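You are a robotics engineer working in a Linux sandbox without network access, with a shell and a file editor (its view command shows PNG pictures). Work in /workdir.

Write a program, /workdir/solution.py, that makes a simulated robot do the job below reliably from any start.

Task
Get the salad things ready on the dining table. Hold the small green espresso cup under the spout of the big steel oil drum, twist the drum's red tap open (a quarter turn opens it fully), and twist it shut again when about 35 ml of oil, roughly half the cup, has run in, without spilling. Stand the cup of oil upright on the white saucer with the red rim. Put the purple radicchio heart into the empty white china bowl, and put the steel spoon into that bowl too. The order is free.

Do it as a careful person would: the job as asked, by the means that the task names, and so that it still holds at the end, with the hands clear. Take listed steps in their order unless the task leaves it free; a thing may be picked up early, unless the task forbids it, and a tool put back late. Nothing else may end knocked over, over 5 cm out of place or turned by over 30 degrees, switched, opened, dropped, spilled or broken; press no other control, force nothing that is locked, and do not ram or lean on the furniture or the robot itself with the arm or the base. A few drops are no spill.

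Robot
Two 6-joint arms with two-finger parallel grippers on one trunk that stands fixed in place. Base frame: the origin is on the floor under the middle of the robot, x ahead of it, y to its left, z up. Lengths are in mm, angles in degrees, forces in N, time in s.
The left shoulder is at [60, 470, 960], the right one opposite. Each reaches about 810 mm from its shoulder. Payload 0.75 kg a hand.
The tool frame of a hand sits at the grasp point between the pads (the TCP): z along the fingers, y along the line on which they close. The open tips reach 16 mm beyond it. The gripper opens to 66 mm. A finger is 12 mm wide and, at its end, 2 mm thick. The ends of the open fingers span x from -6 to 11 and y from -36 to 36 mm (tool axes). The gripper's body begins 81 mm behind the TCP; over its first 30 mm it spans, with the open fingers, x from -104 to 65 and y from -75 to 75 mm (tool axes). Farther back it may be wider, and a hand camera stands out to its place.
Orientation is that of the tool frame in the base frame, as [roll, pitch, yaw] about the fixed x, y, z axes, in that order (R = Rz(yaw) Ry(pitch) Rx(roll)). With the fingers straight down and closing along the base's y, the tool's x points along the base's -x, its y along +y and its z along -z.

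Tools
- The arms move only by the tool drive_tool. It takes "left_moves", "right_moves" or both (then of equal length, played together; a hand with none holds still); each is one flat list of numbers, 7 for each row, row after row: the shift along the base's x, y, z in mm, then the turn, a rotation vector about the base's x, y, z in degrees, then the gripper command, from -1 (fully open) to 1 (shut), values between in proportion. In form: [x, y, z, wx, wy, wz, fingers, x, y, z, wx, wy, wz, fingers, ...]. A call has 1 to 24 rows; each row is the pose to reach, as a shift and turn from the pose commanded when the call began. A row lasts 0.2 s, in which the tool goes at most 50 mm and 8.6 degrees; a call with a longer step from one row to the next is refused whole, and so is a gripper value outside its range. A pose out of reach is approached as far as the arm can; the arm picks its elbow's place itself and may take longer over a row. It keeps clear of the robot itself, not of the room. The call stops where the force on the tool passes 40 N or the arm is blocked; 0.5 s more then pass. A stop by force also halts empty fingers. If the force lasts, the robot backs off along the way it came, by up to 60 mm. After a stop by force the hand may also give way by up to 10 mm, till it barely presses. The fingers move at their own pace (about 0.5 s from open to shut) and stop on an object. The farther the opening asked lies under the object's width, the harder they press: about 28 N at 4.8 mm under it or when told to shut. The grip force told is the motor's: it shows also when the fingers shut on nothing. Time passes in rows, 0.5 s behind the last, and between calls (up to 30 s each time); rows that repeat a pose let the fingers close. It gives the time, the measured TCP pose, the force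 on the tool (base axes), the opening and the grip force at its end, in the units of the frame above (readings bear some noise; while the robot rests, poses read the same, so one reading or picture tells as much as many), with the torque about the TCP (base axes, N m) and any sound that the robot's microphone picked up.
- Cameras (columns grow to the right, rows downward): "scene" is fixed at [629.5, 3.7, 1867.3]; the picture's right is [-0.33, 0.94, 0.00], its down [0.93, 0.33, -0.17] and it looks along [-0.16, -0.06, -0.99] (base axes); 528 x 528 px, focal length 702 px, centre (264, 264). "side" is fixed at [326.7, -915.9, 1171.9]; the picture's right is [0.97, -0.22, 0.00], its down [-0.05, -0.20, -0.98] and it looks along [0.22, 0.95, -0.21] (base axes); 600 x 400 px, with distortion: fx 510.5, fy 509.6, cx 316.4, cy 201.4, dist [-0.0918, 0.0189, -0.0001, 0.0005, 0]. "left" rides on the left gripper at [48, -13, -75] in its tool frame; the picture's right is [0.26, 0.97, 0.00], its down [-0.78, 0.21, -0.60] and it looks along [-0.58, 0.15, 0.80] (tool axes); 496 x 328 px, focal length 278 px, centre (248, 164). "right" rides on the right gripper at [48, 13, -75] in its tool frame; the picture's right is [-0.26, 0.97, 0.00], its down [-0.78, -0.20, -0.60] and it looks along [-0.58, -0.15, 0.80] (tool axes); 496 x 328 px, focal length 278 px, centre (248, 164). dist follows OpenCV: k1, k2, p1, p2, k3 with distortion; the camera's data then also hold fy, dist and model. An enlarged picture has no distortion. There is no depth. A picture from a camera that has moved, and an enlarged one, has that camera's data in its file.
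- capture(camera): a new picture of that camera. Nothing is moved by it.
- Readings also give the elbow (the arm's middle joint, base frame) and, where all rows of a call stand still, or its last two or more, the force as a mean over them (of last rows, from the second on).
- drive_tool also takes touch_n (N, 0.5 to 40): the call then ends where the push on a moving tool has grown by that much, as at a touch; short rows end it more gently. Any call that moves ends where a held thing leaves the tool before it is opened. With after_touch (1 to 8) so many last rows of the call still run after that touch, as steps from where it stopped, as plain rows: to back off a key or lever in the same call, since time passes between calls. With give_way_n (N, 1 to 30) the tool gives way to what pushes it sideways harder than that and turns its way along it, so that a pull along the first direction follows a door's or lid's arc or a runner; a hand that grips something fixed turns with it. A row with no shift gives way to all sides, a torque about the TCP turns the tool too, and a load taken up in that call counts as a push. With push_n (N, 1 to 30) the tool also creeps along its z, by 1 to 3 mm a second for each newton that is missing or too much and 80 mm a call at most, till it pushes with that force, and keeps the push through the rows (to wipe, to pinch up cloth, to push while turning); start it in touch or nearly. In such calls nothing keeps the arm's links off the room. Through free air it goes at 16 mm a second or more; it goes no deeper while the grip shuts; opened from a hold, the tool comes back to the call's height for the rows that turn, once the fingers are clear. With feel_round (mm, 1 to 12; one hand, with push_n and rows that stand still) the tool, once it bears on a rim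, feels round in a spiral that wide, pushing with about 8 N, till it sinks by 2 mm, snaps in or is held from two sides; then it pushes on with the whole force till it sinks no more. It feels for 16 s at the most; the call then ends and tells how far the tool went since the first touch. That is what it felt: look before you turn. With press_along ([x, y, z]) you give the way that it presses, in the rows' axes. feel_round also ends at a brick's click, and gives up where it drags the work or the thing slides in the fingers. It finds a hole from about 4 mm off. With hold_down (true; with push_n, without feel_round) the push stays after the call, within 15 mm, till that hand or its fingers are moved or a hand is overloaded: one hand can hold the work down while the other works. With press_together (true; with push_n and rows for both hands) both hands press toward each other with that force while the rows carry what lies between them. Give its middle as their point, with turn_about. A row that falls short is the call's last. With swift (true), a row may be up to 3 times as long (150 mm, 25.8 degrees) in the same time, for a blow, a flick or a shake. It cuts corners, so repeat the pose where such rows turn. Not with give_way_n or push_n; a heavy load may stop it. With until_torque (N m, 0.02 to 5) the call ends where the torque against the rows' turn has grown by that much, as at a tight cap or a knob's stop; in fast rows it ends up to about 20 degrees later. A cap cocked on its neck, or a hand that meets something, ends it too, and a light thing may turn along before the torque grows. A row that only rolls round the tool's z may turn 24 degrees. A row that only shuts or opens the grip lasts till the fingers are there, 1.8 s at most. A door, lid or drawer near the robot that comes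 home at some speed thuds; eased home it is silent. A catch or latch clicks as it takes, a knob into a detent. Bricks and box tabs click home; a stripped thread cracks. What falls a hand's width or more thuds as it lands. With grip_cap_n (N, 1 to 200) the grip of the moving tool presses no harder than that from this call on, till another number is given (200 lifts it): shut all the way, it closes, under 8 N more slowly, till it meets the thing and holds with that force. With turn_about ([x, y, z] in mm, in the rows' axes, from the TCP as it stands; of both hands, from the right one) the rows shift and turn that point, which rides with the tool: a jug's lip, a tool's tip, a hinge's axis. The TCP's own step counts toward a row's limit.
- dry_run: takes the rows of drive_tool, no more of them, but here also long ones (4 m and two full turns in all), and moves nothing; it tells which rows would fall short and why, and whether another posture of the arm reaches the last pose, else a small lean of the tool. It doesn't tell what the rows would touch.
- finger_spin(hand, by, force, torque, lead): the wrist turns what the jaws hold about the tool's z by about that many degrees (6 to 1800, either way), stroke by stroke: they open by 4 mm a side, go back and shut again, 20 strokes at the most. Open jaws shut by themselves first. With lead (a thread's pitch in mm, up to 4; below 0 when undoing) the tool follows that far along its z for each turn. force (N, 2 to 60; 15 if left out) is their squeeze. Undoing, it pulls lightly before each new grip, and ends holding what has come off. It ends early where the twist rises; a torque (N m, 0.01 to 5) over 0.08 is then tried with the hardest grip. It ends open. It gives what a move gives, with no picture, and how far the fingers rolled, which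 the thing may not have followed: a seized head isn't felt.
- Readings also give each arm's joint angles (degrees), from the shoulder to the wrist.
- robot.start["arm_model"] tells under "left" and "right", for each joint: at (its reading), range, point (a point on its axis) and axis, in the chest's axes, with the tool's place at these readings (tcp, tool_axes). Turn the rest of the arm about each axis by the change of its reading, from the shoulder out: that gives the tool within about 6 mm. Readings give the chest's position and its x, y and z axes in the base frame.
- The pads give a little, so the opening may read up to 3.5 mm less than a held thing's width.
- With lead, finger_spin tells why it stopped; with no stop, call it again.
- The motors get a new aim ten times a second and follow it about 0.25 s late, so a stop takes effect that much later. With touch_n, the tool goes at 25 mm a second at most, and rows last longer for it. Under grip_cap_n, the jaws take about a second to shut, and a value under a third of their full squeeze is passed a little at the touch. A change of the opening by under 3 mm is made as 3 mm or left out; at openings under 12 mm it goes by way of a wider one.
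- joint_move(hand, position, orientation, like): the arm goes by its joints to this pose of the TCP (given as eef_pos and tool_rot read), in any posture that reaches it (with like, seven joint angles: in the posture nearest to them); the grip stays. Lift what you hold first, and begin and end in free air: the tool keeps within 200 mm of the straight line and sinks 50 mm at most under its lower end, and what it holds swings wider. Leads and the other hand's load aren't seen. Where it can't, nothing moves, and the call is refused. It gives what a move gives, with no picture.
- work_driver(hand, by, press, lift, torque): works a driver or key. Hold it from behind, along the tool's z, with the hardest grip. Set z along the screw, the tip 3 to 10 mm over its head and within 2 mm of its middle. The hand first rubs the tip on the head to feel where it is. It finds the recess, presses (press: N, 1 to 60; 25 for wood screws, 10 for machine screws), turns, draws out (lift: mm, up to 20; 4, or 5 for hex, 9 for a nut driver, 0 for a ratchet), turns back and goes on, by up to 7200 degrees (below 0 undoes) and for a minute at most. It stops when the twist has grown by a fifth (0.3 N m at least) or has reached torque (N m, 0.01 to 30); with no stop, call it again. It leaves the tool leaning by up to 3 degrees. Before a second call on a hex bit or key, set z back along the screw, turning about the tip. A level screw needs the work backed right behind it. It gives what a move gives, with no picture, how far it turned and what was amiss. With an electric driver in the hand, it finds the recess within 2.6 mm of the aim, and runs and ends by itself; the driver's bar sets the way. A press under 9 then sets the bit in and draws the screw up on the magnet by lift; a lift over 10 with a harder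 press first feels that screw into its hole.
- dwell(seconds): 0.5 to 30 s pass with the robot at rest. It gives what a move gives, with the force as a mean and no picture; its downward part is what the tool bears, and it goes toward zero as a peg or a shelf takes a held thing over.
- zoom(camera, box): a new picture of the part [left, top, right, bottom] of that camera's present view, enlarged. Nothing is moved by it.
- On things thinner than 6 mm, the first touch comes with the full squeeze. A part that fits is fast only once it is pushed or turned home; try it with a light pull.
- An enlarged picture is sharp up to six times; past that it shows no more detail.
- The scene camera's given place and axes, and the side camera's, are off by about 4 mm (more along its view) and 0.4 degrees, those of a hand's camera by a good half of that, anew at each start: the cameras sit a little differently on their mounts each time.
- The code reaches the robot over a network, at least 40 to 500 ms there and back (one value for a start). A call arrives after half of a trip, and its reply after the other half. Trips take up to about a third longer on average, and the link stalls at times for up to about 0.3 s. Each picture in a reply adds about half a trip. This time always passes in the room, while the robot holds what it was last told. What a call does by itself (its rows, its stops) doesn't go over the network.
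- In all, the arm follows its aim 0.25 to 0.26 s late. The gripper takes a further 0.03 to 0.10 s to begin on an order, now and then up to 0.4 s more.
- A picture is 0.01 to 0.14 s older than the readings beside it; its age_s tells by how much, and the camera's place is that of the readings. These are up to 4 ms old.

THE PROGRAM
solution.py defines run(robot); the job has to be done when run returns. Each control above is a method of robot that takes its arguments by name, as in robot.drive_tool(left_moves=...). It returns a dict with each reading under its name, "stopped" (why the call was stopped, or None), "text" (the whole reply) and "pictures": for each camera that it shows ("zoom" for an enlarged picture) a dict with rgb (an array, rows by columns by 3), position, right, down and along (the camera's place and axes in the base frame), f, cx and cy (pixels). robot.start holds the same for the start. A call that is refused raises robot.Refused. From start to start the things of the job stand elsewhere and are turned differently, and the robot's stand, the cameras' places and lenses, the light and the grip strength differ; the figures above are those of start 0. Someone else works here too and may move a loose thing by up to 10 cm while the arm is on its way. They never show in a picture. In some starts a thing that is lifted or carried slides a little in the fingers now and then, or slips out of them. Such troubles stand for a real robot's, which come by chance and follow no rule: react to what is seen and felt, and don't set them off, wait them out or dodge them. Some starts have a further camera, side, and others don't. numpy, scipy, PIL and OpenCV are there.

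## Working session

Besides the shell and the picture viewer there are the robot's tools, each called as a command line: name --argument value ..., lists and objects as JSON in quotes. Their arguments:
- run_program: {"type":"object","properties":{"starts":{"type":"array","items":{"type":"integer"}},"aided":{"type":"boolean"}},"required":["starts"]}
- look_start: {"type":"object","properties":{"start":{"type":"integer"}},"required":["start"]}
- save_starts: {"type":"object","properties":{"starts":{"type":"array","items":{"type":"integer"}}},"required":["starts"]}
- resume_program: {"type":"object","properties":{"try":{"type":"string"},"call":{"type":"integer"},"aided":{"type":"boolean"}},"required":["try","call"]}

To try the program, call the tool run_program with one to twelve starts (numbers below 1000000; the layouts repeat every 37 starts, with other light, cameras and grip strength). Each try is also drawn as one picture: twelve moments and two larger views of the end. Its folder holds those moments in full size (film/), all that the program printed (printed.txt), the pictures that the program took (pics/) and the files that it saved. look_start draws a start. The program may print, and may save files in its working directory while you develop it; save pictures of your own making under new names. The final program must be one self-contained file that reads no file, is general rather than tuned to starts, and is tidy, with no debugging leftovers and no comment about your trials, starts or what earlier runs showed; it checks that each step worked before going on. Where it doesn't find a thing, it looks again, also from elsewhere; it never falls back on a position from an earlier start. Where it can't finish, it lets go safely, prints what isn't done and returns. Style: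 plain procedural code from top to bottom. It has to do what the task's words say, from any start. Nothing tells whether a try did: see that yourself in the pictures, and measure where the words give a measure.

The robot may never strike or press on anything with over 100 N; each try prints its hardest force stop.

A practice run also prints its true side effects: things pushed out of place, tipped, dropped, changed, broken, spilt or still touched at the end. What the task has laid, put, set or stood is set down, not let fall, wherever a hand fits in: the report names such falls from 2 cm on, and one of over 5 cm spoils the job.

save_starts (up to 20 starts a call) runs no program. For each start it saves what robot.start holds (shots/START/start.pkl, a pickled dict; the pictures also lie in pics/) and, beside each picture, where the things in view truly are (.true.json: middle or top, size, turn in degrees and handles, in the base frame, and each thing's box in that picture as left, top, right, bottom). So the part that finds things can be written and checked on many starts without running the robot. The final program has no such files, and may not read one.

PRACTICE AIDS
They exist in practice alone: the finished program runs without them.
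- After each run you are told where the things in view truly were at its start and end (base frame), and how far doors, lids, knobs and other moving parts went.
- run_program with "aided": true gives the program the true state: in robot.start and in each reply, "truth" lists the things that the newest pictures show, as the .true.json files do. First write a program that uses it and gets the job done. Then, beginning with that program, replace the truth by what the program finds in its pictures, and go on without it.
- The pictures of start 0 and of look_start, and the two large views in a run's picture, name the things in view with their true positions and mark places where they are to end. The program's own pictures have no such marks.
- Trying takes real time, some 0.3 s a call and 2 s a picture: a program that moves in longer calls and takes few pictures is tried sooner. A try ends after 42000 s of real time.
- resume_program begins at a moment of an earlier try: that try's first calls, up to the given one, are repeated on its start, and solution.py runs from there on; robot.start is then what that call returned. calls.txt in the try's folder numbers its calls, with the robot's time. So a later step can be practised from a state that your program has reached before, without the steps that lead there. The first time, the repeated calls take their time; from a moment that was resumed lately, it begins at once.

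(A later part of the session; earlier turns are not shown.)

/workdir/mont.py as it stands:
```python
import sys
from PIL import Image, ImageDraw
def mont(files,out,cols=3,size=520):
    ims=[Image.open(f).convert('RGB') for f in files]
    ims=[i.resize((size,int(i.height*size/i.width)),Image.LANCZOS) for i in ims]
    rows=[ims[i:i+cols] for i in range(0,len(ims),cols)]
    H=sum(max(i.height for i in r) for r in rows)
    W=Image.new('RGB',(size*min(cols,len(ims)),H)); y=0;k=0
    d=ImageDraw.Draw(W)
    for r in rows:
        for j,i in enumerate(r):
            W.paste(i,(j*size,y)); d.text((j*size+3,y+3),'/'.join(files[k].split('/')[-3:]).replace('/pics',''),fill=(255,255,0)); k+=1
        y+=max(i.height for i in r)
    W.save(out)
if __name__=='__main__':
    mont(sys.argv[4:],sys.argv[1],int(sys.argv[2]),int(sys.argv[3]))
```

run_program --starts '[7,1]' --aided true

```text
start 7: the program ran to its end; ended at 157 s after 92 calls; force stops 1, the hardest at 40 N; side effects: my cup is still touched; picture: runs/019_start7/film.png
truly, at the start (base frame, mm): espresso cup middle [460.0, 134.0, 816.0], turned 135.0 degrees; saucer middle [374.0, 2.0, 797.0], turned 114.0 degrees; radicchio heart middle [658.0, -35.0, 816.0], turned 135.0 degrees; china bowl middle [700.0, -219.0, 829.0], turned 135.0 degrees; spoon middle [499.0, -81.0, 799.0], turned 23.0 degrees; oil tap middle [592.0, 54.0, 904.0], turned to 0.0 degrees (shut 0.0, open 90.0)
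truly, at the end (base frame, mm): espresso cup middle [601.0, 91.0, 818.0], turned 117.0 degrees; saucer middle [374.0, 2.0, 797.0], turned 114.0 degrees; radicchio heart middle [716.0, -235.0, 824.0], turned 116.0 degrees; china bowl middle [700.0, -219.0, 829.0], turned 136.0 degrees; spoon middle [686.0, -178.0, 846.0], turned -97.0 degrees; oil tap middle [592.0, 54.0, 904.0], turned to -0.0 degrees (shut 0.0, open 90.0); board game box middle [743.0, 205.0, 816.0], turned 135.0 degrees; oil drum middle [718.0, 181.0, 1032.0], turned -45.0 degrees; peach middle [905.0, -31.0, 918.0], turned 40.0 degrees; peach middle [899.0, -109.0, 915.0], turned -85.0 degrees; peach middle [933.0, -76.0, 968.0], turned -130.0 degrees; peach middle [973.0, 1.0, 917.0], turned 27.0 degrees; peach middle [964.0, -76.0, 901.0], turned -94.0 degrees; terracotta bowl middle [965.0, -74.0, 902.0], turned 147.0 degrees; wooden riser middle [965.0, -74.0, 824.0], turned 135.0 degrees; oil drum lid middle [743.0, 206.0, 1214.0], turned -45.0 degrees
truly, parts that move: oil tap turns from 0 (shut) to 90 (open) degrees: 0 at the start, 0 to 0 on the way, -0 at the end
87 152s]   r 3 at [594.   28.9 902. ] [  56.   16. -178.] err [0.1 0.2 1. ] rot 0.5 gap 65.6 q [ 39.  53.  63. 120.  19.  56.] F [-12. -13.   7.] sag [1.6 0.5] 
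[88 152s] near cup [617.8  86.  814.9 216.4  10.   -4.4] q0.58 true [608.   82.2 817.  117.    0. ] err [ 9.8  3.8 -2.1]
[88 152s] near lever [616.2  65.3 906.2 218.8   9.9  -3.9] q1.05 true [ 608.   71.  904. -135.    0.] err [ 8.2 -5.7  2.2]
[88 152s] cup in lever [  0.7  -6.7 -93.4] true [ -7.9  -7.9 -87. ]
[89 154s]   l 4 at [597.2  86.5 835.2] [-30.  30.   0.] err [0.1 1.3 0.2] rot 0.1 gap 52.4 q [ 37.  46.  84.  35. -11. -31.] F [ 13.  -6. -10.] sag [1.9 0.1] 
[90 155s]   r 4 at [593.2  27.7 898.6] [  57.   20. -178.] err [-1.7  0.6 -4.6] rot 0.5 gap 65.6 q [ 38.  53.  61. 100.  18.  74.] F [-2. -1. -6.] sag [1.6 0.8] 
[91 155s] near cup [612.4  80.6 821.7 218.8  11.1  -6.7] q0.53 true [604.   79.2 818.  117.    0. ] err [8.4 1.4 3.7]
[91 155s] near lever [616.1  64.5 906.8 216.5  10.5  -6.1] q1.00 true [ 608.   71.  904. -135.    0.] err [ 8.1 -6.5  2.8]
[91 155s] cup in lever [ 10.1  -7.8 -85.7] true [ -3.   -8.6 -86. ]
[92 157s]   l 4 at [599.   88.3 835.4] [-30.  30.   0.] err [-1.6 -0.4 -0.1] rot 0.1 gap 52.4 q [ 37.  46.  84.  33. -11. -30.] F [-14.   6.   6.] sag [1.8 0.3] 
Traceback (most recent call last):
  File "solution.py", line 1137, in run
    try: (globals().get('trial') or _run)(Proxy(robot))
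         ~~~~~~~~~~~~~~~~~~~~~~~~~~~~~~~~^^^^^^^^^^^^^^
  File "solution.py", line 1067, in run
    fill_cup(robot)
    ~~~~~~~~^^^^^^^
  File "solution.py", line 1008, in fill_cup
    draw_oil(robot)
    ~~~~~~~~^^^^^^^
  File "solution.py", line 988, in draw_oil
    lever = line_up(robot, slant)
  File "solution.py", line 953, in line_up
    raise Unfinished("the cup could not be lined up with the spout")
<run_path>.Unfinished: the cup could not be lined up with the spout
Traceback (most recent call last):
  File "solution.py", line 1137, in run
    try: (globals().get('trial') or _run)(Proxy(robot))
         ~~~~~~~~~~~~~~~~~~~~~~~~~~~~~~~~^^^^^^^^^^^^^^
  File "solution.py", line 1067, in run
    fill_cup(robot)
    ~~~~~~~~^^^^^^^
  File "solution.py", line 1008, in fill_cup
    draw_oil(robot)
    ~~~~~~~~^^^^^^^
  File "solution.py", line 988, in draw_oil
    lever = line_up(robot, slant)
  File "solution.py", line 953, in line_up
    raise Unfinished("the cup could not be lined up with the spout")
<run_path>.Unfinished: the cup could not be lined up with the spout

[92 157s] end

start 1: the program ran to its end; ended at 186 s after 86 calls; force stops 0; side effects: my cup is still touched; picture: runs/019_start1/film.png
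truly, at the start (base frame, mm): espresso cup middle [460.0, 134.0, 816.0], turned 135.0 degrees; saucer middle [354.0, 48.0, 797.0], turned 89.0 degrees; radicchio heart middle [658.0, -35.0, 816.0], turned 135.0 degrees; china bowl middle [700.0, -219.0, 829.0], turned 135.0 degrees; spoon middle [515.0, -81.0, 799.0], turned -72.0 degrees; oil tap middle [592.0, 54.0, 904.0], turned to 0.0 degrees (shut 0.0, open 90.0)
truly, at the end (base frame, mm): espresso cup middle [596.0, 97.0, 819.0], turned 118.0 degrees; saucer middle [354.0, 48.0, 797.0], turned 89.0 degrees; radicchio heart middle [668.0, -231.0, 827.0], turned 126.0 degrees; china bowl middle [697.0, -222.0, 829.0], turned 133.0 degrees; spoon middle [761.0, -237.0, 850.0], turned 174.0 degrees; oil tap middle [592.0, 54.0, 904.0], turned to -0.0 degrees (shut 0.0, open 90.0); board game box middle [743.0, 205.0, 816.0], turned 135.0 degrees; oil drum middle [718.0, 181.0, 1032.0], turned -45.0 degrees; peach middle [905.0, -31.0, 918.0], turned 40.0 degrees; peach middle [899.0, -109.0, 915.0], turned -85.0 degrees; peach middle [933.0, -76.0, 968.0], turned -130.0 degrees; peach middle [973.0, 1.0, 917.0], turned 27.0 degrees; peach middle [964.0, -76.0, 901.0], turned -94.0 degrees; terracotta bowl middle [965.0, -74.0, 902.0], turned 147.0 degrees; wooden riser middle [965.0, -74.0, 824.0], turned 135.0 degrees; oil drum lid middle [743.0, 206.0, 1214.0], turned -45.0 degrees
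truly, parts that move: oil tap turns from 0 (shut) to 90 (open) degrees: 0 at the start, 0 to 0 on the way, -0 at the end
96.2 832.1] [-33.  33.  -6.] err [ 0.1 -0.4  0.1] rot 0.2 gap 53.3 q [35. 45. 84. 15. -6. -9.] F [10. -6. -8.] sag [1.7 0.4] 
[79 177s]   r 10 at [567.3  19.1 894.3] [  58.   20. -179.] err [ 2.1  0.  -0.1] rot 0.3 gap 65.7 q [ 39.  49.  71. 117.  20.  56.] F [-1. -0.  4.] sag [1.6 0.3] 
[80 177s] near cup [613.9 117.1 819.4 219.3  13.6  -7.3] q0.43 true [601.2  86.3 817.  118.    0. ] err [12.8 30.8  2.4]
[81 180s]   r 6 at [579.4  43.1 899.4] [  58.   20. -179.] err [-0.7  0.8  0. ] rot 0.3 gap 65.7 q [ 40.  53.  61. 102.  17.  72.] F [-12. -13.   8.] sag [1.6 0.3] 
[82 180s] near cup [608.3 106.3 823.8 219.3  14.5 -10.9] q0.41 true [601.2  86.3 818.  118.    0. ] err [ 7.2 20.   5.8]
[83 182s]   r 3 at [579.1  43.  897.9] [  58.   20. -179.] err [-1.   0.7 -1.5] rot 0.4 gap 65.7 q [ 40.  53.  61. 103.  17.  71.] F [ 4.  5. -0.] sag [1.6 0.3] 
[84 182s] near cup [607.8 106.4 824.6 219.3  14.3  -9.3] q0.42 true [601.2  86.3 819.  118.    0. ] err [ 6.6 20.1  5.6]
[85 185s]   r 3 at [579.4  41.4 896. ] [  58.   20. -179.] err [-0.7 -0.9 -3.4] rot 0.3 gap 65.7 q [ 40.  53.  62. 104.  17.  70.] F [ 14.  15. -10.] sag [1.6 0.5] 
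[86 185s] near cup [608.2 106.9 826.6 219.3  16.1 -12. ] q0.42 true [601.2  87.3 819.  118.    0. ] err [ 7.  19.6  7.6]
Traceback (most recent call last):
  File "solution.py", line 1137, in run
    try: (globals().get('trial') or _run)(Proxy(robot))
         ~~~~~~~~~~~~~~~~~~~~~~~~~~~~~~~~^^^^^^^^^^^^^^
  File "solution.py", line 1067, in run
    fill_cup(robot)
    ~~~~~~~~^^^^^^^
  File "solution.py", line 1008, in fill_cup
    draw_oil(robot)
    ~~~~~~~~^^^^^^^
  File "solution.py", line 988, in draw_oil
    lever = line_up(robot, slant)
  File "solution.py", line 953, in line_up
    raise Unfinished("the cup could not be lined up with the spout")
<run_path>.Unfinished: the cup could not be lined up with the spout
Traceback (most recent call last):
  File "solution.py", line 1137, in run
    try: (globals().get('trial') or _run)(Proxy(robot))
         ~~~~~~~~~~~~~~~~~~~~~~~~~~~~~~~~^^^^^^^^^^^^^^
  File "solution.py", line 1067, in run
    fill_cup(robot)
    ~~~~~~~~^^^^^^^
  File "solution.py", line 1008, in fill_cup
    draw_oil(robot)
    ~~~~~~~~^^^^^^^
  File "solution.py", line 988, in draw_oil
    lever = line_up(robot, slant)
  File "solution.py", line 953, in line_up
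    raise Unfinished("the cup could not be lined up with the spout")
<run_path>.Unfinished: the cup could not be lined up with the spout

[86 185s] end
```

```bash
cd /workdir; cut -c1-190 runs/019_start7/printed.txt | sed -n '8,88p'; ls runs/019_start7 runs/019_start7/pics | tr '\n' ' '
```

```text
[16 16s]   r 20 at [ 435.4 -113.1  938.8] [-22.  90. -45.] err [ 0.7 -1.2  0.8] rot 0.4 gap 66.0 q [44. 35. 62. -0. 83. 21.] F [-14. -15.  -2.] sag [1.4 0.5] 
[17 17s]   r 5 at [ 435.4 -111.4  894.1] [68. 90. 45.] err [0.7 0.5 1.1] rot 0.1 gap 66.0 q [44. 37. 67.  0. 76. 21.] F [3. 3. 5.] sag [1.4 0.3] 
[18 17s] near spoon [512.7 -80.  787.   19.7  -1.1  -1.9] q0.86 true [499. -81. 799.  23.   0.] err [ 13.7   1.  -12. ]
[19 20s]   r 9 at [507.9 -79.6 829.1] [-40.  88. -60.] err [-0.7  1.6 -1.8] rot 0.4 gap 35.4 q [42. 62. 31. -2. 86. 22.] F [-26. -23.  -0.] sag [ 2.  -0.3] 
[20 22s]   r 6 at [507.5 -80.9 806.6] [-25.  88. -45.] err [-1.1  0.3  2.7] rot 0.3 gap 34.7 q [42. 62. 36. -2. 81. 22.] F [17. 17. 13.] sag [ 2.  -0.3] 
[21 24s]   r 7 at [507.5 -80.7 806.6] [-21.  88. -41.] err [-0.   0.2  8. ] rot 0.2 gap 34.7 q [42. 62. 36. -2. 81. 22.] F [13. 14. 18.] sag [ 2.  -0.3] 
[22 25s]   r 2 at [507.4 -81.  806.7] [-16.  88. -36.] err [-0.1 -0.3  0.1] rot 0.2 gap 35.0 q [42. 61. 37. -2. 80. 22.] F [20. 18. 11.] sag [ 2.  -0.3] 
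[22 25s] touch True
[23 28s] grip spoon True 4.1 bias [12.8  5.6  0.2]
[24 30s]   r 6 at [505.7 -80.6 861.2] [-16.  88. -36.] err [-0.5  0.  -5. ] rot 0.4 gap 4.1 q [42. 59. 31. -2. 89. 22.] F [ 1. -0. -9.] sag [ 2.  -0.3] 
[26 38s]   r 30 at [ 677.7 -200.1  931.2] [ 43.  62. 146.] err [0.7 0.3 0.3] rot 0.2 gap 4.1 q [ 21.  64.  12.  10.  78. 124.] F [-0.  1.  3.] sag [ 2.  -0.3] 
[27 38s] top bowl [ 701.4 -222.8  864.    -2.2] q0.95 true [ 700. -219.  864.  135.    0.] err [ 1.4 -3.8  0. ]
[28 42s]   r 13 at [ 688.8 -189.3  851.8] [ 42.  62. 145.] err [ 0.7 -1.1  2.6] rot 0.4 gap 3.7 q [ 21.  70.  16.  10.  68. 123.] F [-6. -2.  4.] sag [ 2.  -0.3] 
[30 45s]   r 8 at [ 674.  -203.2  932.7] [ 43.  62. 146.] err [ 0.1 -1.4 -0.7] rot 0.3 gap 34.0 q [ 20.  58.  25.  11.  72. 122.] F [34. 14.  1.] sag [ 2.  -0.3] 
[32 54s]   r 35 at [ 365.8 -416.7 1067.3] [10. 53. -0.] err [-4.4 -1.4  7.4] rot 1.6 gap 34.0 q [ 10. -32. 125.  -0.  50.  -0.] F [11.  2.  7.] sag [1.4 0. ] 
[33 54s] top bowl [ 700.3 -223.9  864.     0.1] q0.88 true [ 700. -219.  864.  136.    0.] err [ 0.3 -4.9  0. ]
[34 54s] in bowl spoon True [ 696.5 -185.7  840.   265.4   37.3  -10.2] {'name': 'spoon', 'centre': [695.0, -178.0, 844.0], 'size': [189.0, 39.0, 18.0], 'yaw': -95.0, 'tilt': 34, 'foot_top_z
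[35 54s] top radicchio [657.8 -39.9 816.   52.7] q1.00 true [ 658.  -35.  816. -135.    0.] err [-0.2 -4.9  0. ]
[37 63s]   r 25 at [586.2 -72.6 884. ] [24. 36. -8.] err [-3.  -1.1 -3.4] rot 0.4 gap 34.0 q [ 41.  41.  79. -62.  16.  64.] F [-10.  -9.   7.] sag [1.3 0.5] 
[38 65s]   r 5 at [607.6 -63.4 845.1] [24. 35. -7.] err [-0.5 -0.3 -2.3] rot 0.3 gap 65.6 q [ 40.  49.  71. -65.  14.  66.] F [-10.  -9.   8.] sag [1.4 0.6] 
[39 65s] near radicchio [654.4 -42.9 814.7  52.6   0.   -0. ] q0.97 true [ 658.  -35.  816. -135.    0.] err [-3.6 -7.9 -1.3]
[40 67s]   r 4 at [630.9 -53.9 829.8] [24. 36. -8.] err [-0.1 -0.2 -1.9] rot 0.3 gap 65.6 q [ 40.  55.  61. -53.  16.  54.] F [-15. -14.   8.] sag [1.5 0.6] 
[41 67s] near radicchio [655.8 -42.6 814.1  52.3   0.   -0. ] q1.05 true [ 658.  -35.  816. -135.    0.] err [-2.2 -7.6 -1.9]
[42 69s]   r 8 at [651.9 -43.6 816.2] [24. 35. -8.] err [-1.3  0.1 -2.2] rot 0.2 gap 65.6 q [ 39.  63.  50. -43.  19.  43.] F [-16. -17.   8.] sag [1.5 0.6] 
[43 72s] grip radicchio True 56.4 bias [-1.1 -3.4 -3.1]
[44 74s]   r 6 at [629.4 -55.7 864.5] [23. 36. -8.] err [ 0.7 -0.3 -6.1] rot 0.6 gap 54.7 q [ 40.  52.  62. -46.  19.  47.] F [ 18.  15. -11.] sag [1.5 0.6] 
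[45 79s]   r 14 at [ 698.3 -239.8  923.2] [ 6. 55. 22.] err [-1.  -0.2 -3.4] rot 0.3 gap 54.7 q [ 23.  51.  42. -12.  54.  43.] F [-28. -12.  -4.] sag [1.5 0.9] 
[46 79s] top bowl [ 701.1 -220.7  864.    -1. ] q0.91 true [ 700. -219.  864.  136.    0.] err [ 1.1 -1.7  0. ]
[47 82s]   r 13 at [ 723.7 -236.3  845.4] [ 5. 55. 22.] err [-0.9  0.8 -0.1] rot 0.3 gap 54.7 q [ 22.  64.  31. -12.  52.  43.] F [-33. -13.   1.] sag [1.5 0.9] 
[49 85s] STOPPED drive_tool stopped in row 4 (right hand): the force on the tool passed its limit at 40 N (the readings are from after the stop); the commanded pose is now the measured one
[49 85s]   r 8 at [ 720.6 -236.   859.3] [ 5. 55. 22.] err [ 21.8   2.8 -67.4] rot 0.2 gap 65.6 q [ 22.  62.  33. -12.  52.  44.] F [-32. -13.  -0.] sag [1.5 0.9] STOP
[50 88s]   r 11 at [ 704.5 -239.3  934.8] [ 6. 54. 22.] err [ 5.7 -0.5  8.1] rot 1.2 gap 65.6 q [ 23.  51.  39. -12.  55.  43.] F [33. 14. -1.] sag [1.5 0.9] 
[52 94s]   r 26 at [ 373.2 -415.7 1082.2] [11. 52.  1.] err [ 3.  -0.4 22.3] rot 2.9 gap 65.6 q [  9. -31. 123.   2.  51.  -2.] F [12.  4.  5.] sag [0.9 0.3] 
[53 94s] top bowl [ 700.6 -223.5  864.    -0.4] q0.89 true [ 700. -219.  864.  136.    0.] err [ 0.6 -4.5  0. ]
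[54 94s] in bowl radicchio True [ 713.3 -237.2  824.    25.3   -6.1   -0.9] {'name': 'radicchio heart', 'centre': [716.0, -235.0, 824.0], 'size': [60.0, 75.0, 52.0], 'yaw': 116.0, 'tilt': 36
[55 94s] top lever [607.4  68.8 904.  224.7] q1.00 true [ 608.   71.  904. -135.    0.] err [-0.6 -2.2  0. ]
[56 94s] top cup [466.6 125.  816.   -0.8] q0.99 true [467.8 126.2 816.  135.    0. ] err [-1.1 -1.2  0. ]
[58 102s]   l 27 at [389.6 142.  894.6] [-12.  32.  -0.] err [0.1 0.2 0.2] rot 0.6 gap 66.0 q [ 61.  16. 123.  83. -39. -49.] F [-5. 13.  2.] sag [1.4 0.3] 
[59 104s]   l 5 at [410.9 139.2 854.9] [-12.  32.   0.] err [ 0.1  2.  -0.1] rot 0.4 gap 66.0 q [ 58.  24. 121.  73. -39. -40.] F [-7.  9.  6.] sag [1.3 0.3] 
[60 104s] near cup [461.2 134.9 821.5 138.    1.5  -1.7] q0.97 true [467.8 126.2 816.  135.    0. ] err [-6.6  8.7  5.5]
[61 105s]   l 4 at [433.  139.7 845.7] [-11.  31.   2.] err [-0.7 -0.4 -1.5] rot 0.3 gap 66.0 q [ 55.  28. 118.  69. -40. -39.] F [-7. 10.  6.] sag [1.4 0.3] 
[62 105s] near cup [462.  134.  821.3 138.   -0.5  -1.2] q0.72 true [467.8 126.2 816.  135.    0. ] err [-5.8  7.8  5.3]
[63 108s]   l 8 at [458.7 135.7 834.6] [-12.  31.   0.] err [-1.   1.1 -0.7] rot 0.4 gap 66.0 q [ 52.  32. 114.  65. -38. -37.] F [-10.  10.   6.] sag [1.4 0.3] 
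[64 110s] grip cup True 52.7 bias [-4.9  8.9  4.2]
[65 112s]   l 7 at [459.9 134.7 860.5] [-12.  31.  -0.] err [0.1 0.4 0.3] rot 0.2 gap 52.7 q [ 52.  28. 114.  70. -36. -43.] F [  4.  -6. -11.] sag [1.4 0.3] 
[66 116s]   l 13 at [540.4 108.8 856. ] [-30.  31.   0.] err [-1.2  0.  -4.2] rot 0.2 gap 52.7 q [ 40.  35. 100.  30. -16. -24.] F [-14.   8.   5.] sag [1.6 0.3] 
[67 117s]   l 6 at [539.8 108.7 839.1] [-31.  31.  -0.] err [-0.6 -0.1 -0.9] rot 0.4 gap 52.7 q [ 40.  37. 100.  26. -18. -20.] F [-9.  6.  6.] sag [1.6 0.3] 
[68 119s]   l 7 at [540.9 108.8 835.1] [-30.  31.  -0.] err [1.1 0.1 4. ] rot 0.5 gap 52.7 q [ 40.  38. 100.  26. -19. -20.] F [-12.   9.   8.] sag [1.6 0.3] 
[69 122s]   l 8 at [542.7 107.5 834.6] [-31.  30.  -0.] err [ 2.9 -1.2  9.5] rot 1.3 gap 52.4 q [ 39.  38. 100.  24. -20. -18.] F [-12.   8.  11.] sag [1.6 0.3] 
[70 123s]   l 2 at [542.9 107.4 834.7] [-31.  30.  -0.] err [ 0.2 -0.1  0.1] rot 0.1 gap 52.4 q [ 39.  38. 100.  23. -20. -18.] F [-7.  5.  4.] sag [1.6 0.3] 
[70 123s] touch True
[72 128s] grip cup True 52.4 bias [-3.3  7.6  4.3]
[73 129s]   l 3 at [543.2 107.1 837.8] [-31.  30.  -0.] err [ 0.1 -0.4  0.5] rot 0.1 gap 52.4 q [ 39.  38. 100.  24. -19. -18.] F [  8.  -7. -11.] sag [1.6 0.3] 
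[74 131s]   l 10 at [592.1  78.9 835.1] [-30.  30.   0.] err [-1.1  0.7 -2.2] rot 0.2 gap 52.4 q [ 38.  46.  83.  38. -12. -33.] F [-15.   9.   6.] sag [1.7 0.5] 
[74 131s] slant [18. 30.]
[77 139s]   r 19 at [577.2 -81.2 938.1] [ 62.  30. 180.] err [ 0.1 -1.7 -0.9] rot 0.4 gap 65.6 q [28. 36. 79. 73. 30. 91.] F [-17. -10.   2.] sag [1.4 0.6] 
[78 142s]   r 10 at [586.9 -29.  918.3] [ 63.  30. 180.] err [-0.3 -0.1 -0.7] rot 0.4 gap 65.6 q [ 33.  45.  67.  66.  28. 100.] F [-17. -12.   4.] sag [1.4 0.6] 
[79 142s] near cup [603.8  64.7 829.7 224.7   2.6  -0.4] q0.78 true [600.   70.2 818.  117.    1. ] err [ 3.8 -5.5 11.7]
[79 142s] near lever [616.5  72.4 902.1 218.6   2.7  -0.6] q1.00 true [ 608.   71.  904. -135.    0.] err [ 8.5  1.4 -1.9]
[79 142s] cup in lever [ 17.4   0.2 -71.9] true [  6.2  -5.1 -86. ]
[80 144s]   l 6 at [597.4  90.1 835.1] [-30.  30.   0.] err [ 0.8 -1.4 -0.3] rot 0.3 gap 52.4 q [ 37.  46.  84.  31. -12. -27.] F [ 15. -10. -12.] sag [1.8 0.2] 
[81 146s]   r 8 at [580.2  10.9 903.5] [  57.   27. -179.] err [ 0.5 -0.  -0.4] rot 0.2 gap 65.6 q [38. 48. 65. 73. 18. 99.] F [-6. -6.  6.] sag [1.5 0.6] 
[82 146s] near cup [613.8  87.5 822.3 218.6  13.2  -7.4] q0.48 true [604.   83.2 818.  117.    1. ] err [9.8 4.3 4.3]
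[82 146s] near lever [617.   63.7 911.4 217.3  12.9  -7. ] q1.00 true [ 608.   71.  904. -135.    0.] err [ 9.  -7.3  7.4]
[82 146s] cup in lever [  9.3 -11.4 -91.1] true [ -5.8 -11.5 -86. ]
[83 148s]   l 4 at [602.1  90.5 834.6] [-30.  30.   0.] err [-0.5  0.9 -0.7] rot 0.4 gap 52.4 q [ 37.  46.  83.  30. -10. -27.] F [-16.   9.   6.] sag [1.8 0.3] 
[84 149s]   r 6 at [596.   25.4 904. ] [  56.   16. -178.] err [ 1.1 -1.  -1.3] rot 0.2 gap 65.6 q [ 38.  53.  63. 120.  20.  55.] F [-5. -6.  6.] sag [1.6 0.6] 
[85 149s] near cup [620.6  89.2 815.9 217.3  13.2  -6.9] q0.57 true [610.   83.2 818.  117.    0. ] err [10.7  6.  -2.1]
[85 149s] near lever [616.7  65.7 906.5 216.4  12.3  -6.1] q1.00 true [ 608.   71.  904. -135.    0.] err [ 8.7 -5.3  2.5]
[85 149s] cup in lever [  2.5  -6.4 -93.4] true [-10.   -7.2 -86. ]
[86 151s]   l 3 at [601.3  88.7 834.9] [-30.  30.   0.] err [ 1.7  0.4 -0. ] rot 0.2 gap 52.4 q [ 37.  46.  83.  33. -11. -29.] F [ 17.  -9. -11.] sag [1.9 0.1] 
[87 152s]   r 3 at [594.   28.9 902. ] [  56.   16. -178.] err [0.1 0.2 1. ] rot 0.5 gap 65.6 q [ 39.  53.  63. 120.  19.  56.] F [-12. -13.   7.] sag [1.6 0.5] 
[88 152s] near cup [617.8  86.  814.9 216.4  10.   -4.4] q0.58 true [608.   82.2 817.  117.    0. ] err [ 9.8  3.8 -2.1]
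[88 152s] near lever [616.2  65.3 906.2 218.8   9.9  -3.9] q1.05 true [ 608.   71.  904. -135.    0.] err [ 8.2 -5.7  2.2]
[88 152s] cup in lever [  0.7  -6.7 -93.4] true [ -7.9  -7.9 -87. ]
[89 154s]   l 4 at [597.2  86.5 835.2] [-30.  30.   0.] err [0.1 1.3 0.2] rot 0.1 gap 52.4 q [ 37.  46.  84.  35. -11. -31.] F [ 13.  -6. -10.] sag [1.9 0.1] 
[90 155s]   r 4 at [593.2  27.7 898.6] [  57.   20. -178.] err [-1.7  0.6 -4.6] rot 0.5 gap 65.6 q [ 38.  53.  61. 100.  18.  74.] F [-2. -1. -6.] sag [1.6 0.8] 
[91 155s] near cup [612.4  80.6 821.7 218.8  11.1  -6.7] q0.53 true [604.   79.2 818.  117.    0. ] err [8.4 1.4 3.7]
[91 155s] near lever [616.1  64.5 906.8 216.5  10.5  -6.1] q1.00 true [ 608.   71.  904. -135.    0.] err [ 8.1 -6.5  2.8]
[91 155s] cup in lever [ 10.1  -7.8 -85.7] true [ -3.   -8.6 -86. ]
[92 157s]   l 4 at [599.   88.3 835.4] [-30.  30.   0.] err [-1.6 -0.4 -0.1] rot 0.1 gap 52.4 q [ 37.  46.  84.  33. -11. -30.] F [-14.   6.   6.] sag [1.8 0.3] 
runs/019_start7: calls.txt film film.png o018_01_spoon.png o039_02_radicchio.png o041_03_radicchio.png o060_04_cup.png o062_05_cup.png o079_06_cup.png o079_07_lever.png o082_08_cup.png o082_09_lever.png o085_10_cup.png o085_11_lever.png o088_12_cup.png o088_13_lever.png o091_14_cup.png o091_15_lever.png pics printed.txt solution.py  runs/019_start7/pics: 000_left.json 000_left.png 000_right.json 000_right.png 000_scene.json 000_scene.png 000_side.json 000_side.png 003_scene.json 003_scene.png 004_zoom.json 004_zoom.png 005_scene.json 005_scene.png 006_zoom.json 006_zoom.png 007_scene.json 007_scene.png 008_zoom.json 008_zoom.png 009_scene.json 009_scene.png 010_zoom.json 010_zoom.png 011_scene.json 011_scene.png 012_zoom.json 012_zoom.png 013_scene.json 013_scene.png 014_zoom.json 014_zoom.png 015_zoom.json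 015_zoom.png 019_right.json 019_right.png 031_zoom.json 031_zoom.png 039_zoom.json 039_zoom.png 040_zoom.json 040_zoom.png 041_zoom.json 041_zoom.png 047_right.json 047_right.png 049_right.json 049_right.png 056_zoom.json 056_zoom.png 065_zoom.json 065_zoom.png 066_zoom.json 066_zoom.png 067_zoom.json 067_zoom.png 068_zoom.json 068_zoom.png 073_left.json 073_left.png 075_left.json 075_left.png 097_right.json 097_right.png 100_right.json 100_right.png 104_right.json 104_right.png 107_right.json 107_right.png 110_right.json 110_right.png 
```

```bash
cd /workdir && cut -c1-190 runs/019_start1/printed.txt | sed -n '8,75p'; ls runs/019_start1 runs/019_start1/pics | grep -v json | tr '\n' ' '
```

```text
[17 27s]   r 26 at [ 544.5 -145.3  929.8] [ 82.  83. -25.] err [1.4 1.  0.1] rot 0.3 gap 66.1 q [ 32.  50.  37.   6.  89. -75.] F [-26. -17.  -6.] sag [1.7 0. ] 
[18 29s]   r 5 at [ 543.6 -144.5  883.9] [ 85.  83. -23.] err [ 0.2 -1.  -0.9] rot 0.2 gap 66.1 q [ 32.  50.  45.   6.  81. -76.] F [4. 3. 6.] sag [1.7 0.1] 
[19 29s] near spoon [507.9 -83.9 784.3 290.9  -1.5   2.4] q0.86 true [515. -81. 799. -72.   0.] err [ -7.1  -2.9 -14.7]
[20 33s]   r 8 at [505.  -81.1 827.9] [112.  84.   1.] err [-2.2  0.3 -0.4] rot 0.2 gap 33.1 q [ 39.  58.  39.   6.  81. -73.] F [-23. -18.   1.] sag [1.5 0.6] 
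[21 35s]   r 7 at [506.6 -81.  806.9] [110.  84.  -1.] err [-0.6  0.4  5.6] rot 0.0 gap 33.7 q [ 39.  60.  40.   6.  78. -73.] F [ 4.  4. 12.] sag [1.5 0.6] 
[22 38s]   r 7 at [506.8 -80.9 806.9] [109.  84.  -2.] err [0.2 0.1 8. ] rot 0.1 gap 34.0 q [ 39.  60.  40.   6.  78. -73.] F [-11.  -8.  12.] sag [1.5 0.6] 
[23 39s]   r 2 at [506.4 -81.2 806.8] [110.  84.  -1.] err [-0.4 -0.3 -0.1] rot 0.1 gap 33.5 q [ 39.  60.  40.   6.  78. -73.] F [17. 12. 11.] sag [1.5 0.6] 
[23 39s] touch True
[24 43s] grip spoon True 6.5 bias [-18.4  -9.8   0.5]
[25 45s]   r 6 at [507.3 -82.8 862.8] [110.  84.  -1.] err [-0.2  1.4 -3.6] rot 0.3 gap 6.3 q [ 39.  57.  35.   6.  86. -72.] F [-1.  0. -8.] sag [1.5 0.6] 
[27 53s]   r 27 at [ 698.6 -239.7  932.7] [18. 47. 16.] err [-0.3  0.4 -1.9] rot 0.4 gap 6.3 q [20. 43. 59. -2. 35. 19.] F [-7. -2.  3.] sag [1.5 0.4] 
[28 53s] top bowl [ 712.3 -213.7  864.     1. ] q0.88 true [ 700. -219.  864.  135.    0.] err [12.3  5.3  0. ]
[29 58s]   r 13 at [ 728.5 -230.8  854.2] [18. 46. 16.] err [-0.5 -0.5 -1.5] rot 0.4 gap 6.7 q [20. 56. 49. -2. 31. 20.] F [-23.  -8.   4.] sag [1.5 0.4] 
[31 62s]   r 8 at [ 698.2 -240.6  928.8] [18. 46. 16.] err [-0.4  0.  -2.6] rot 0.2 gap 33.7 q [20. 43. 60. -3. 34. 20.] F [24. 10. -4.] sag [1.5 0.4] 
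[32 68s]   r 23 at [ 368.1 -416.1 1070. ] [10. 53.  0.] err [-2.1 -0.8 10.1] rot 1.9 gap 33.7 q [ 10. -32. 125.   0.  50.  -0.] F [12.  2.  3.] sag [0.9 0.4] 
[33 68s] top bowl [ 708.8 -215.3  864.     1.9] q0.92 true [ 698. -220.  864.  134.    0.] err [10.8  4.7  0. ]
[34 68s] in bowl spoon True [ 745.2 -224.3  840.   185.3    6.2  -37.1] {'name': 'spoon', 'centre': [738.0, -228.0, 843.0], 'size': [189.0, 39.0, 18.0], 'yaw': -178.0, 'tilt': 32, 'foot_top_
[35 68s] top radicchio [669.6 -30.6 816.   48.3] q1.00 true [ 658.  -35.  816. -135.    0.] err [11.6  4.4 -0. ]
[37 80s]   r 25 at [594.5 -63.7 876.8] [24. 33. -7.] err [-2.5  1.  -8.4] rot 0.8 gap 33.7 q [ 41.  44.  77. -75.  15.  77.] F [-9. -7.  8.] sag [1.3 0.4] 
[38 82s]   r 5 at [615.2 -54.7 843. ] [25. 33. -6.] err [-1.6  1.  -2.8] rot 0.4 gap 65.5 q [ 41.  51.  69. -77.  14.  78.] F [-10.  -7.   8.] sag [1.4 0.4] 
[39 82s] near radicchio [662.9 -48.5 816.6  48.5   0.   -0. ] q1.06 true [ 658.  -35.  816. -135.    0.] err [  4.9 -13.5   0.6]
[40 85s]   r 4 at [636.4 -61.3 831.2] [25. 33. -6.] err [-0.5 -0.5 -2.4] rot 0.4 gap 65.5 q [ 39.  55.  64. -70.  13.  71.] F [-7. -6.  7.] sag [1.5 0.4] 
[41 85s] near radicchio [662.7 -47.4 814.1  48.9   0.   -0. ] q0.98 true [ 658.  -35.  816. -135.    0.] err [  4.7 -12.4  -1.9]
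[42 88s]   r 8 at [657.2 -50.5 817.6] [25. 32. -7.] err [-0.8 -0.9 -2.2] rot 0.3 gap 65.5 q [ 38.  62.  53. -54.  14.  53.] F [-10. -11.  10.] sag [1.5 0.4] 
[43 92s] grip radicchio True 59.0 bias [ -7.5 -17.5  -4.8]
[44 94s]   r 6 at [631.  -63.2 862.2] [25. 33. -6.] err [-0.3 -0.8 -7.2] rot 0.4 gap 54.7 q [ 39.  50.  66. -59.  13.  59.] F [ 14.  12. -12.] sag [1.5 0.4] 
[45 99s]   r 18 at [ 657.4 -239.5  927.1] [12. 67.  2.] err [ 0.   0.1 -1.1] rot 0.2 gap 54.7 q [22. 48. 42. -4. 67. 13.] F [-17.  -6.  -2.] sag [1.4 0.7] 
[46 99s] top bowl [ 710.6 -214.1  864.    -0.3] q0.88 true [ 698. -220.  864.  134.    0.] err [12.6  5.9  0. ]
[47 104s]   r 13 at [ 674.2 -235.7  849.7] [12. 67.  2.] err [0.4 0.3 4.8] rot 0.5 gap 54.7 q [22. 56. 42. -4. 59. 13.] F [-11.  -4.   4.] sag [1.4 0.7] 
[49 108s]   r 8 at [ 657.3 -239.9  926.7] [12. 68.  2.] err [-0.1 -0.1 -3. ] rot 0.5 gap 65.7 q [22. 49. 41. -4. 68. 13.] F [ 0. -1. -9.] sag [1.4 0.7] 
[51 115s]   r 25 at [ 368.5 -415.4 1069.8] [10. 54.  0.] err [-1.7 -0.1  9.9] rot 1.4 gap 65.7 q [ 10. -31. 124.   0.  50.  -0.] F [10.  0.  4.] sag [0.8 0.4] 
[52 115s] top bowl [ 707.6 -217.6  864.     1.9] q0.95 true [ 698. -222.  864.  133.    0.] err [9.6 4.4 0. ]
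[53 115s] in bowl radicchio True [ 678.8 -227.9  824.    43.8    0.4   -8.8] {'name': 'radicchio heart', 'centre': [668.0, -232.0, 827.0], 'size': [60.0, 75.0, 52.0], 'yaw': 126.0, 'tilt': 1
[54 115s] top lever [618.9  75.4 904.  224.9] q1.00 true [ 608.   71.  904. -135.    0.] err [10.9  4.4 -0. ]
[55 115s] top cup [478.6 132.2 816.   -0.4] q0.99 true [467.8 126.2 816.  135.    0. ] err [10.8  6.   0. ]
[57 126s]   l 26 at [403.6 152.8 897. ] [-15.  32.  -0.] err [1.3 0.3 2.6] rot 0.5 gap 66.1 q [ 57.  15. 125.  75. -36. -46.] F [-3.  7.  4.] sag [1.3 0.3] 
[58 128s]   l 5 at [422.8 147.9 853.9] [-15.  32.  -0.] err [-0.6  1.  -1.1] rot 0.4 gap 66.1 q [ 54.  24. 122.  65. -36. -36.] F [-6.  6.  6.] sag [1.3 0.3] 
[59 128s] near cup [464.5 133.  816.9 132.   -2.3   1.6] q0.92 true [467.8 126.2 816.  135.    0. ] err [-3.3  6.8  0.9]
[60 130s]   l 4 at [438.3 141.  843.8] [-17.  33.  -3.] err [-0.5 -0.1  0.1] rot 0.1 gap 66.1 q [ 52.  27. 119.  62. -34. -33.] F [-5.  6.  6.] sag [1.2 0.3] 
[61 130s] near cup [465.3 132.1 817.3 132.   -3.7   2.3] q0.73 true [467.8 126.2 816.  135.    0. ] err [-2.5  5.9  1.3]
[62 134s]   l 8 at [463.  133.8 830.7] [-17.  33.  -5.] err [-0.9  0.3 -0.6] rot 0.3 gap 66.1 q [ 50.  31. 114.  59. -32. -31.] F [-7.  7.  6.] sag [1.2 0.3] 
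[63 137s] grip cup True 53.6 bias [-12.8   0.2   0.3]
[64 140s]   l 7 at [464.  132.5 856.3] [-18.  33.  -5.] err [ 0.1 -0.4 -0. ] rot 0.1 gap 53.6 q [ 49.  27. 114.  64. -29. -37.] F [ 6. -8. -8.] sag [1.2 0.3] 
[65 143s]   l 13 at [543.3 106.7 852. ] [-33.  33.  -5.] err [-1.7  0.3 -4.3] rot 0.4 gap 53.6 q [ 39.  35.  98.  26. -11. -17.] F [-10.   4.   5.] sag [1.4 0.4] 
[66 145s]   l 6 at [543.4 106.6 834. ] [-33.  34.  -5.] err [ 0.1 -0.1 -2. ] rot 0.4 gap 53.6 q [ 38.  38.  98.  21. -13. -12.] F [-11.   6.   5.] sag [1.6 0.4] 
[67 148s]   l 7 at [545.7 105.5 831.7] [-33.  33.  -5.] err [ 2.3 -1.1  5.7] rot 0.8 gap 53.6 q [ 38.  39.  98.  20. -14. -11.] F [-10.   6.   9.] sag [1.6 0.4] 
[68 149s]   l 2 at [546.1 105.3 831.8] [-33.  33.  -5.] err [ 0.4 -0.2  0.1] rot 0.3 gap 53.6 q [ 38.  39.  98.  19. -14. -10.] F [-6.  3.  5.] sag [1.6 0.4] 
[68 149s] touch True
[70 154s] grip cup True 53.5 bias [-11.9  -1.2   1.3]
[71 156s]   l 3 at [546.4 104.8 834.5] [-33.  33.  -6.] err [ 0.5 -0.2  0.2] rot 0.3 gap 53.5 q [ 38.  38.  98.  19. -14. -10.] F [ 11.  -8. -11.] sag [1.6 0.4] 
[72 159s]   l 10 at [594.6  74.7 832.4] [-33.  33.  -5.] err [-1.5 -1.2 -1.9] rot 0.1 gap 53.5 q [ 38.  47.  81.  40.  -6. -32.] F [-11.   6.   6.] sag [1.7 0.5] 
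[72 159s] slant [18. 30.]
[75 168s]   r 19 at [588.4 -73.3 938.8] [ 63.  30. 179.] err [-0.8 -0.2 -0.2] rot 0.5 gap 65.7 q [28. 39. 74. 69. 32. 94.] F [-16.  -8.   2.] sag [1.4 0.6] 
[76 170s]   r 9 at [599.2 -23.5 918.1] [ 63.  30. 180.] err [ 0.1 -1.1 -0.9] rot 0.2 gap 65.7 q [ 32.  48.  61.  63.  30. 104.] F [-17. -11.   2.] sag [1.4 0.8] 
[77 170s] near cup [592.9  73.2 817.5 224.9   8.4  -3.6] q0.84 true [597.2  64.3 816.  118.    0. ] err [-4.3  8.9  1.5]
[77 170s] near lever [601.   80.6 902.1 219.3   9.   -4.8] q1.00 true [ 608.   71.  904. -135.    0.] err [-7.   9.6 -1.9]
[77 170s] cup in lever [ 24.7   6.3 -81.5] true [ 12.4  -2.9 -88. ]
[78 174s]   l 8 at [599.1  96.2 832.1] [-33.  33.  -6.] err [ 0.1 -0.4  0.1] rot 0.2 gap 53.3 q [35. 45. 84. 15. -6. -9.] F [10. -6. -8.] sag [1.7 0.4] 
[79 177s]   r 10 at [567.3  19.1 894.3] [  58.   20. -179.] err [ 2.1  0.  -0.1] rot 0.3 gap 65.7 q [ 39.  49.  71. 117.  20.  56.] F [-1. -0.  4.] sag [1.6 0.3] 
[80 177s] near cup [613.9 117.1 819.4 219.3  13.6  -7.3] q0.43 true [601.2  86.3 817.  118.    0. ] err [12.8 30.8  2.4]
[81 180s]   r 6 at [579.4  43.1 899.4] [  58.   20. -179.] err [-0.7  0.8  0. ] rot 0.3 gap 65.7 q [ 40.  53.  61. 102.  17.  72.] F [-12. -13.   8.] sag [1.6 0.3] 
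[82 180s] near cup [608.3 106.3 823.8 219.3  14.5 -10.9] q0.41 true [601.2  86.3 818.  118.    0. ] err [ 7.2 20.   5.8]
[83 182s]   r 3 at [579.1  43.  897.9] [  58.   20. -179.] err [-1.   0.7 -1.5] rot 0.4 gap 65.7 q [ 40.  53.  61. 103.  17.  71.] F [ 4.  5. -0.] sag [1.6 0.3] 
[84 182s] near cup [607.8 106.4 824.6 219.3  14.3  -9.3] q0.42 true [601.2  86.3 819.  118.    0. ] err [ 6.6 20.1  5.6]
[85 185s]   r 3 at [579.4  41.4 896. ] [  58.   20. -179.] err [-0.7 -0.9 -3.4] rot 0.3 gap 65.7 q [ 40.  53.  62. 104.  17.  70.] F [ 14.  15. -10.] sag [1.6 0.5] 
[86 185s] near cup [608.2 106.9 826.6 219.3  16.1 -12. ] q0.42 true [601.2  87.3 819.  118.    0. ] err [ 7.  19.6  7.6]
Traceback (most recent call last):
  File "solution.py", line 1137, in run
runs/019_start1: calls.txt film film.png o019_01_spoon.png o039_02_radicchio.png o041_03_radicchio.png o059_04_cup.png o061_05_cup.png o077_06_cup.png o077_07_lever.png o080_08_cup.png o082_09_cup.png o084_10_cup.png o086_11_cup.png pics printed.txt solution.py  runs/019_start1/pics: 000_left.png 000_right.png 000_scene.png 000_side.png 003_scene.png 004_zoom.png 005_scene.png 006_zoom.png 007_scene.png 008_zoom.png 009_scene.png 010_zoom.png 011_scene.png 012_zoom.png 013_scene.png 014_zoom.png 015_zoom.png 020_right.png 033_zoom.png 040_zoom.png 041_zoom.png 042_zoom.png 047_right.png 050_right.png 057_zoom.png 065_zoom.png 066_zoom.png 067_zoom.png 068_zoom.png 073_left.png 075_left.png 096_right.png 099_right.png 102_right.png 104_right.png 106_right.png 
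```

```bash
cd /workdir && A=runs/019_start7; B=runs/019_start1; python mont.py /tmp/m.png 4 400 $A/pics/097_right.png $A/o079_06_cup.png $A/pics/100_right.png $A/o082_08_cup.png $A/pics/110_right.png $A/o091_14_cup.png $A/o091_15_lever.png $A/o079_07_lever.png $B/pics/096_right.png $B/o077_06_cup.png $B/pics/102_right.png $B/o082_09_cup.png
```

```text
(no output)
```

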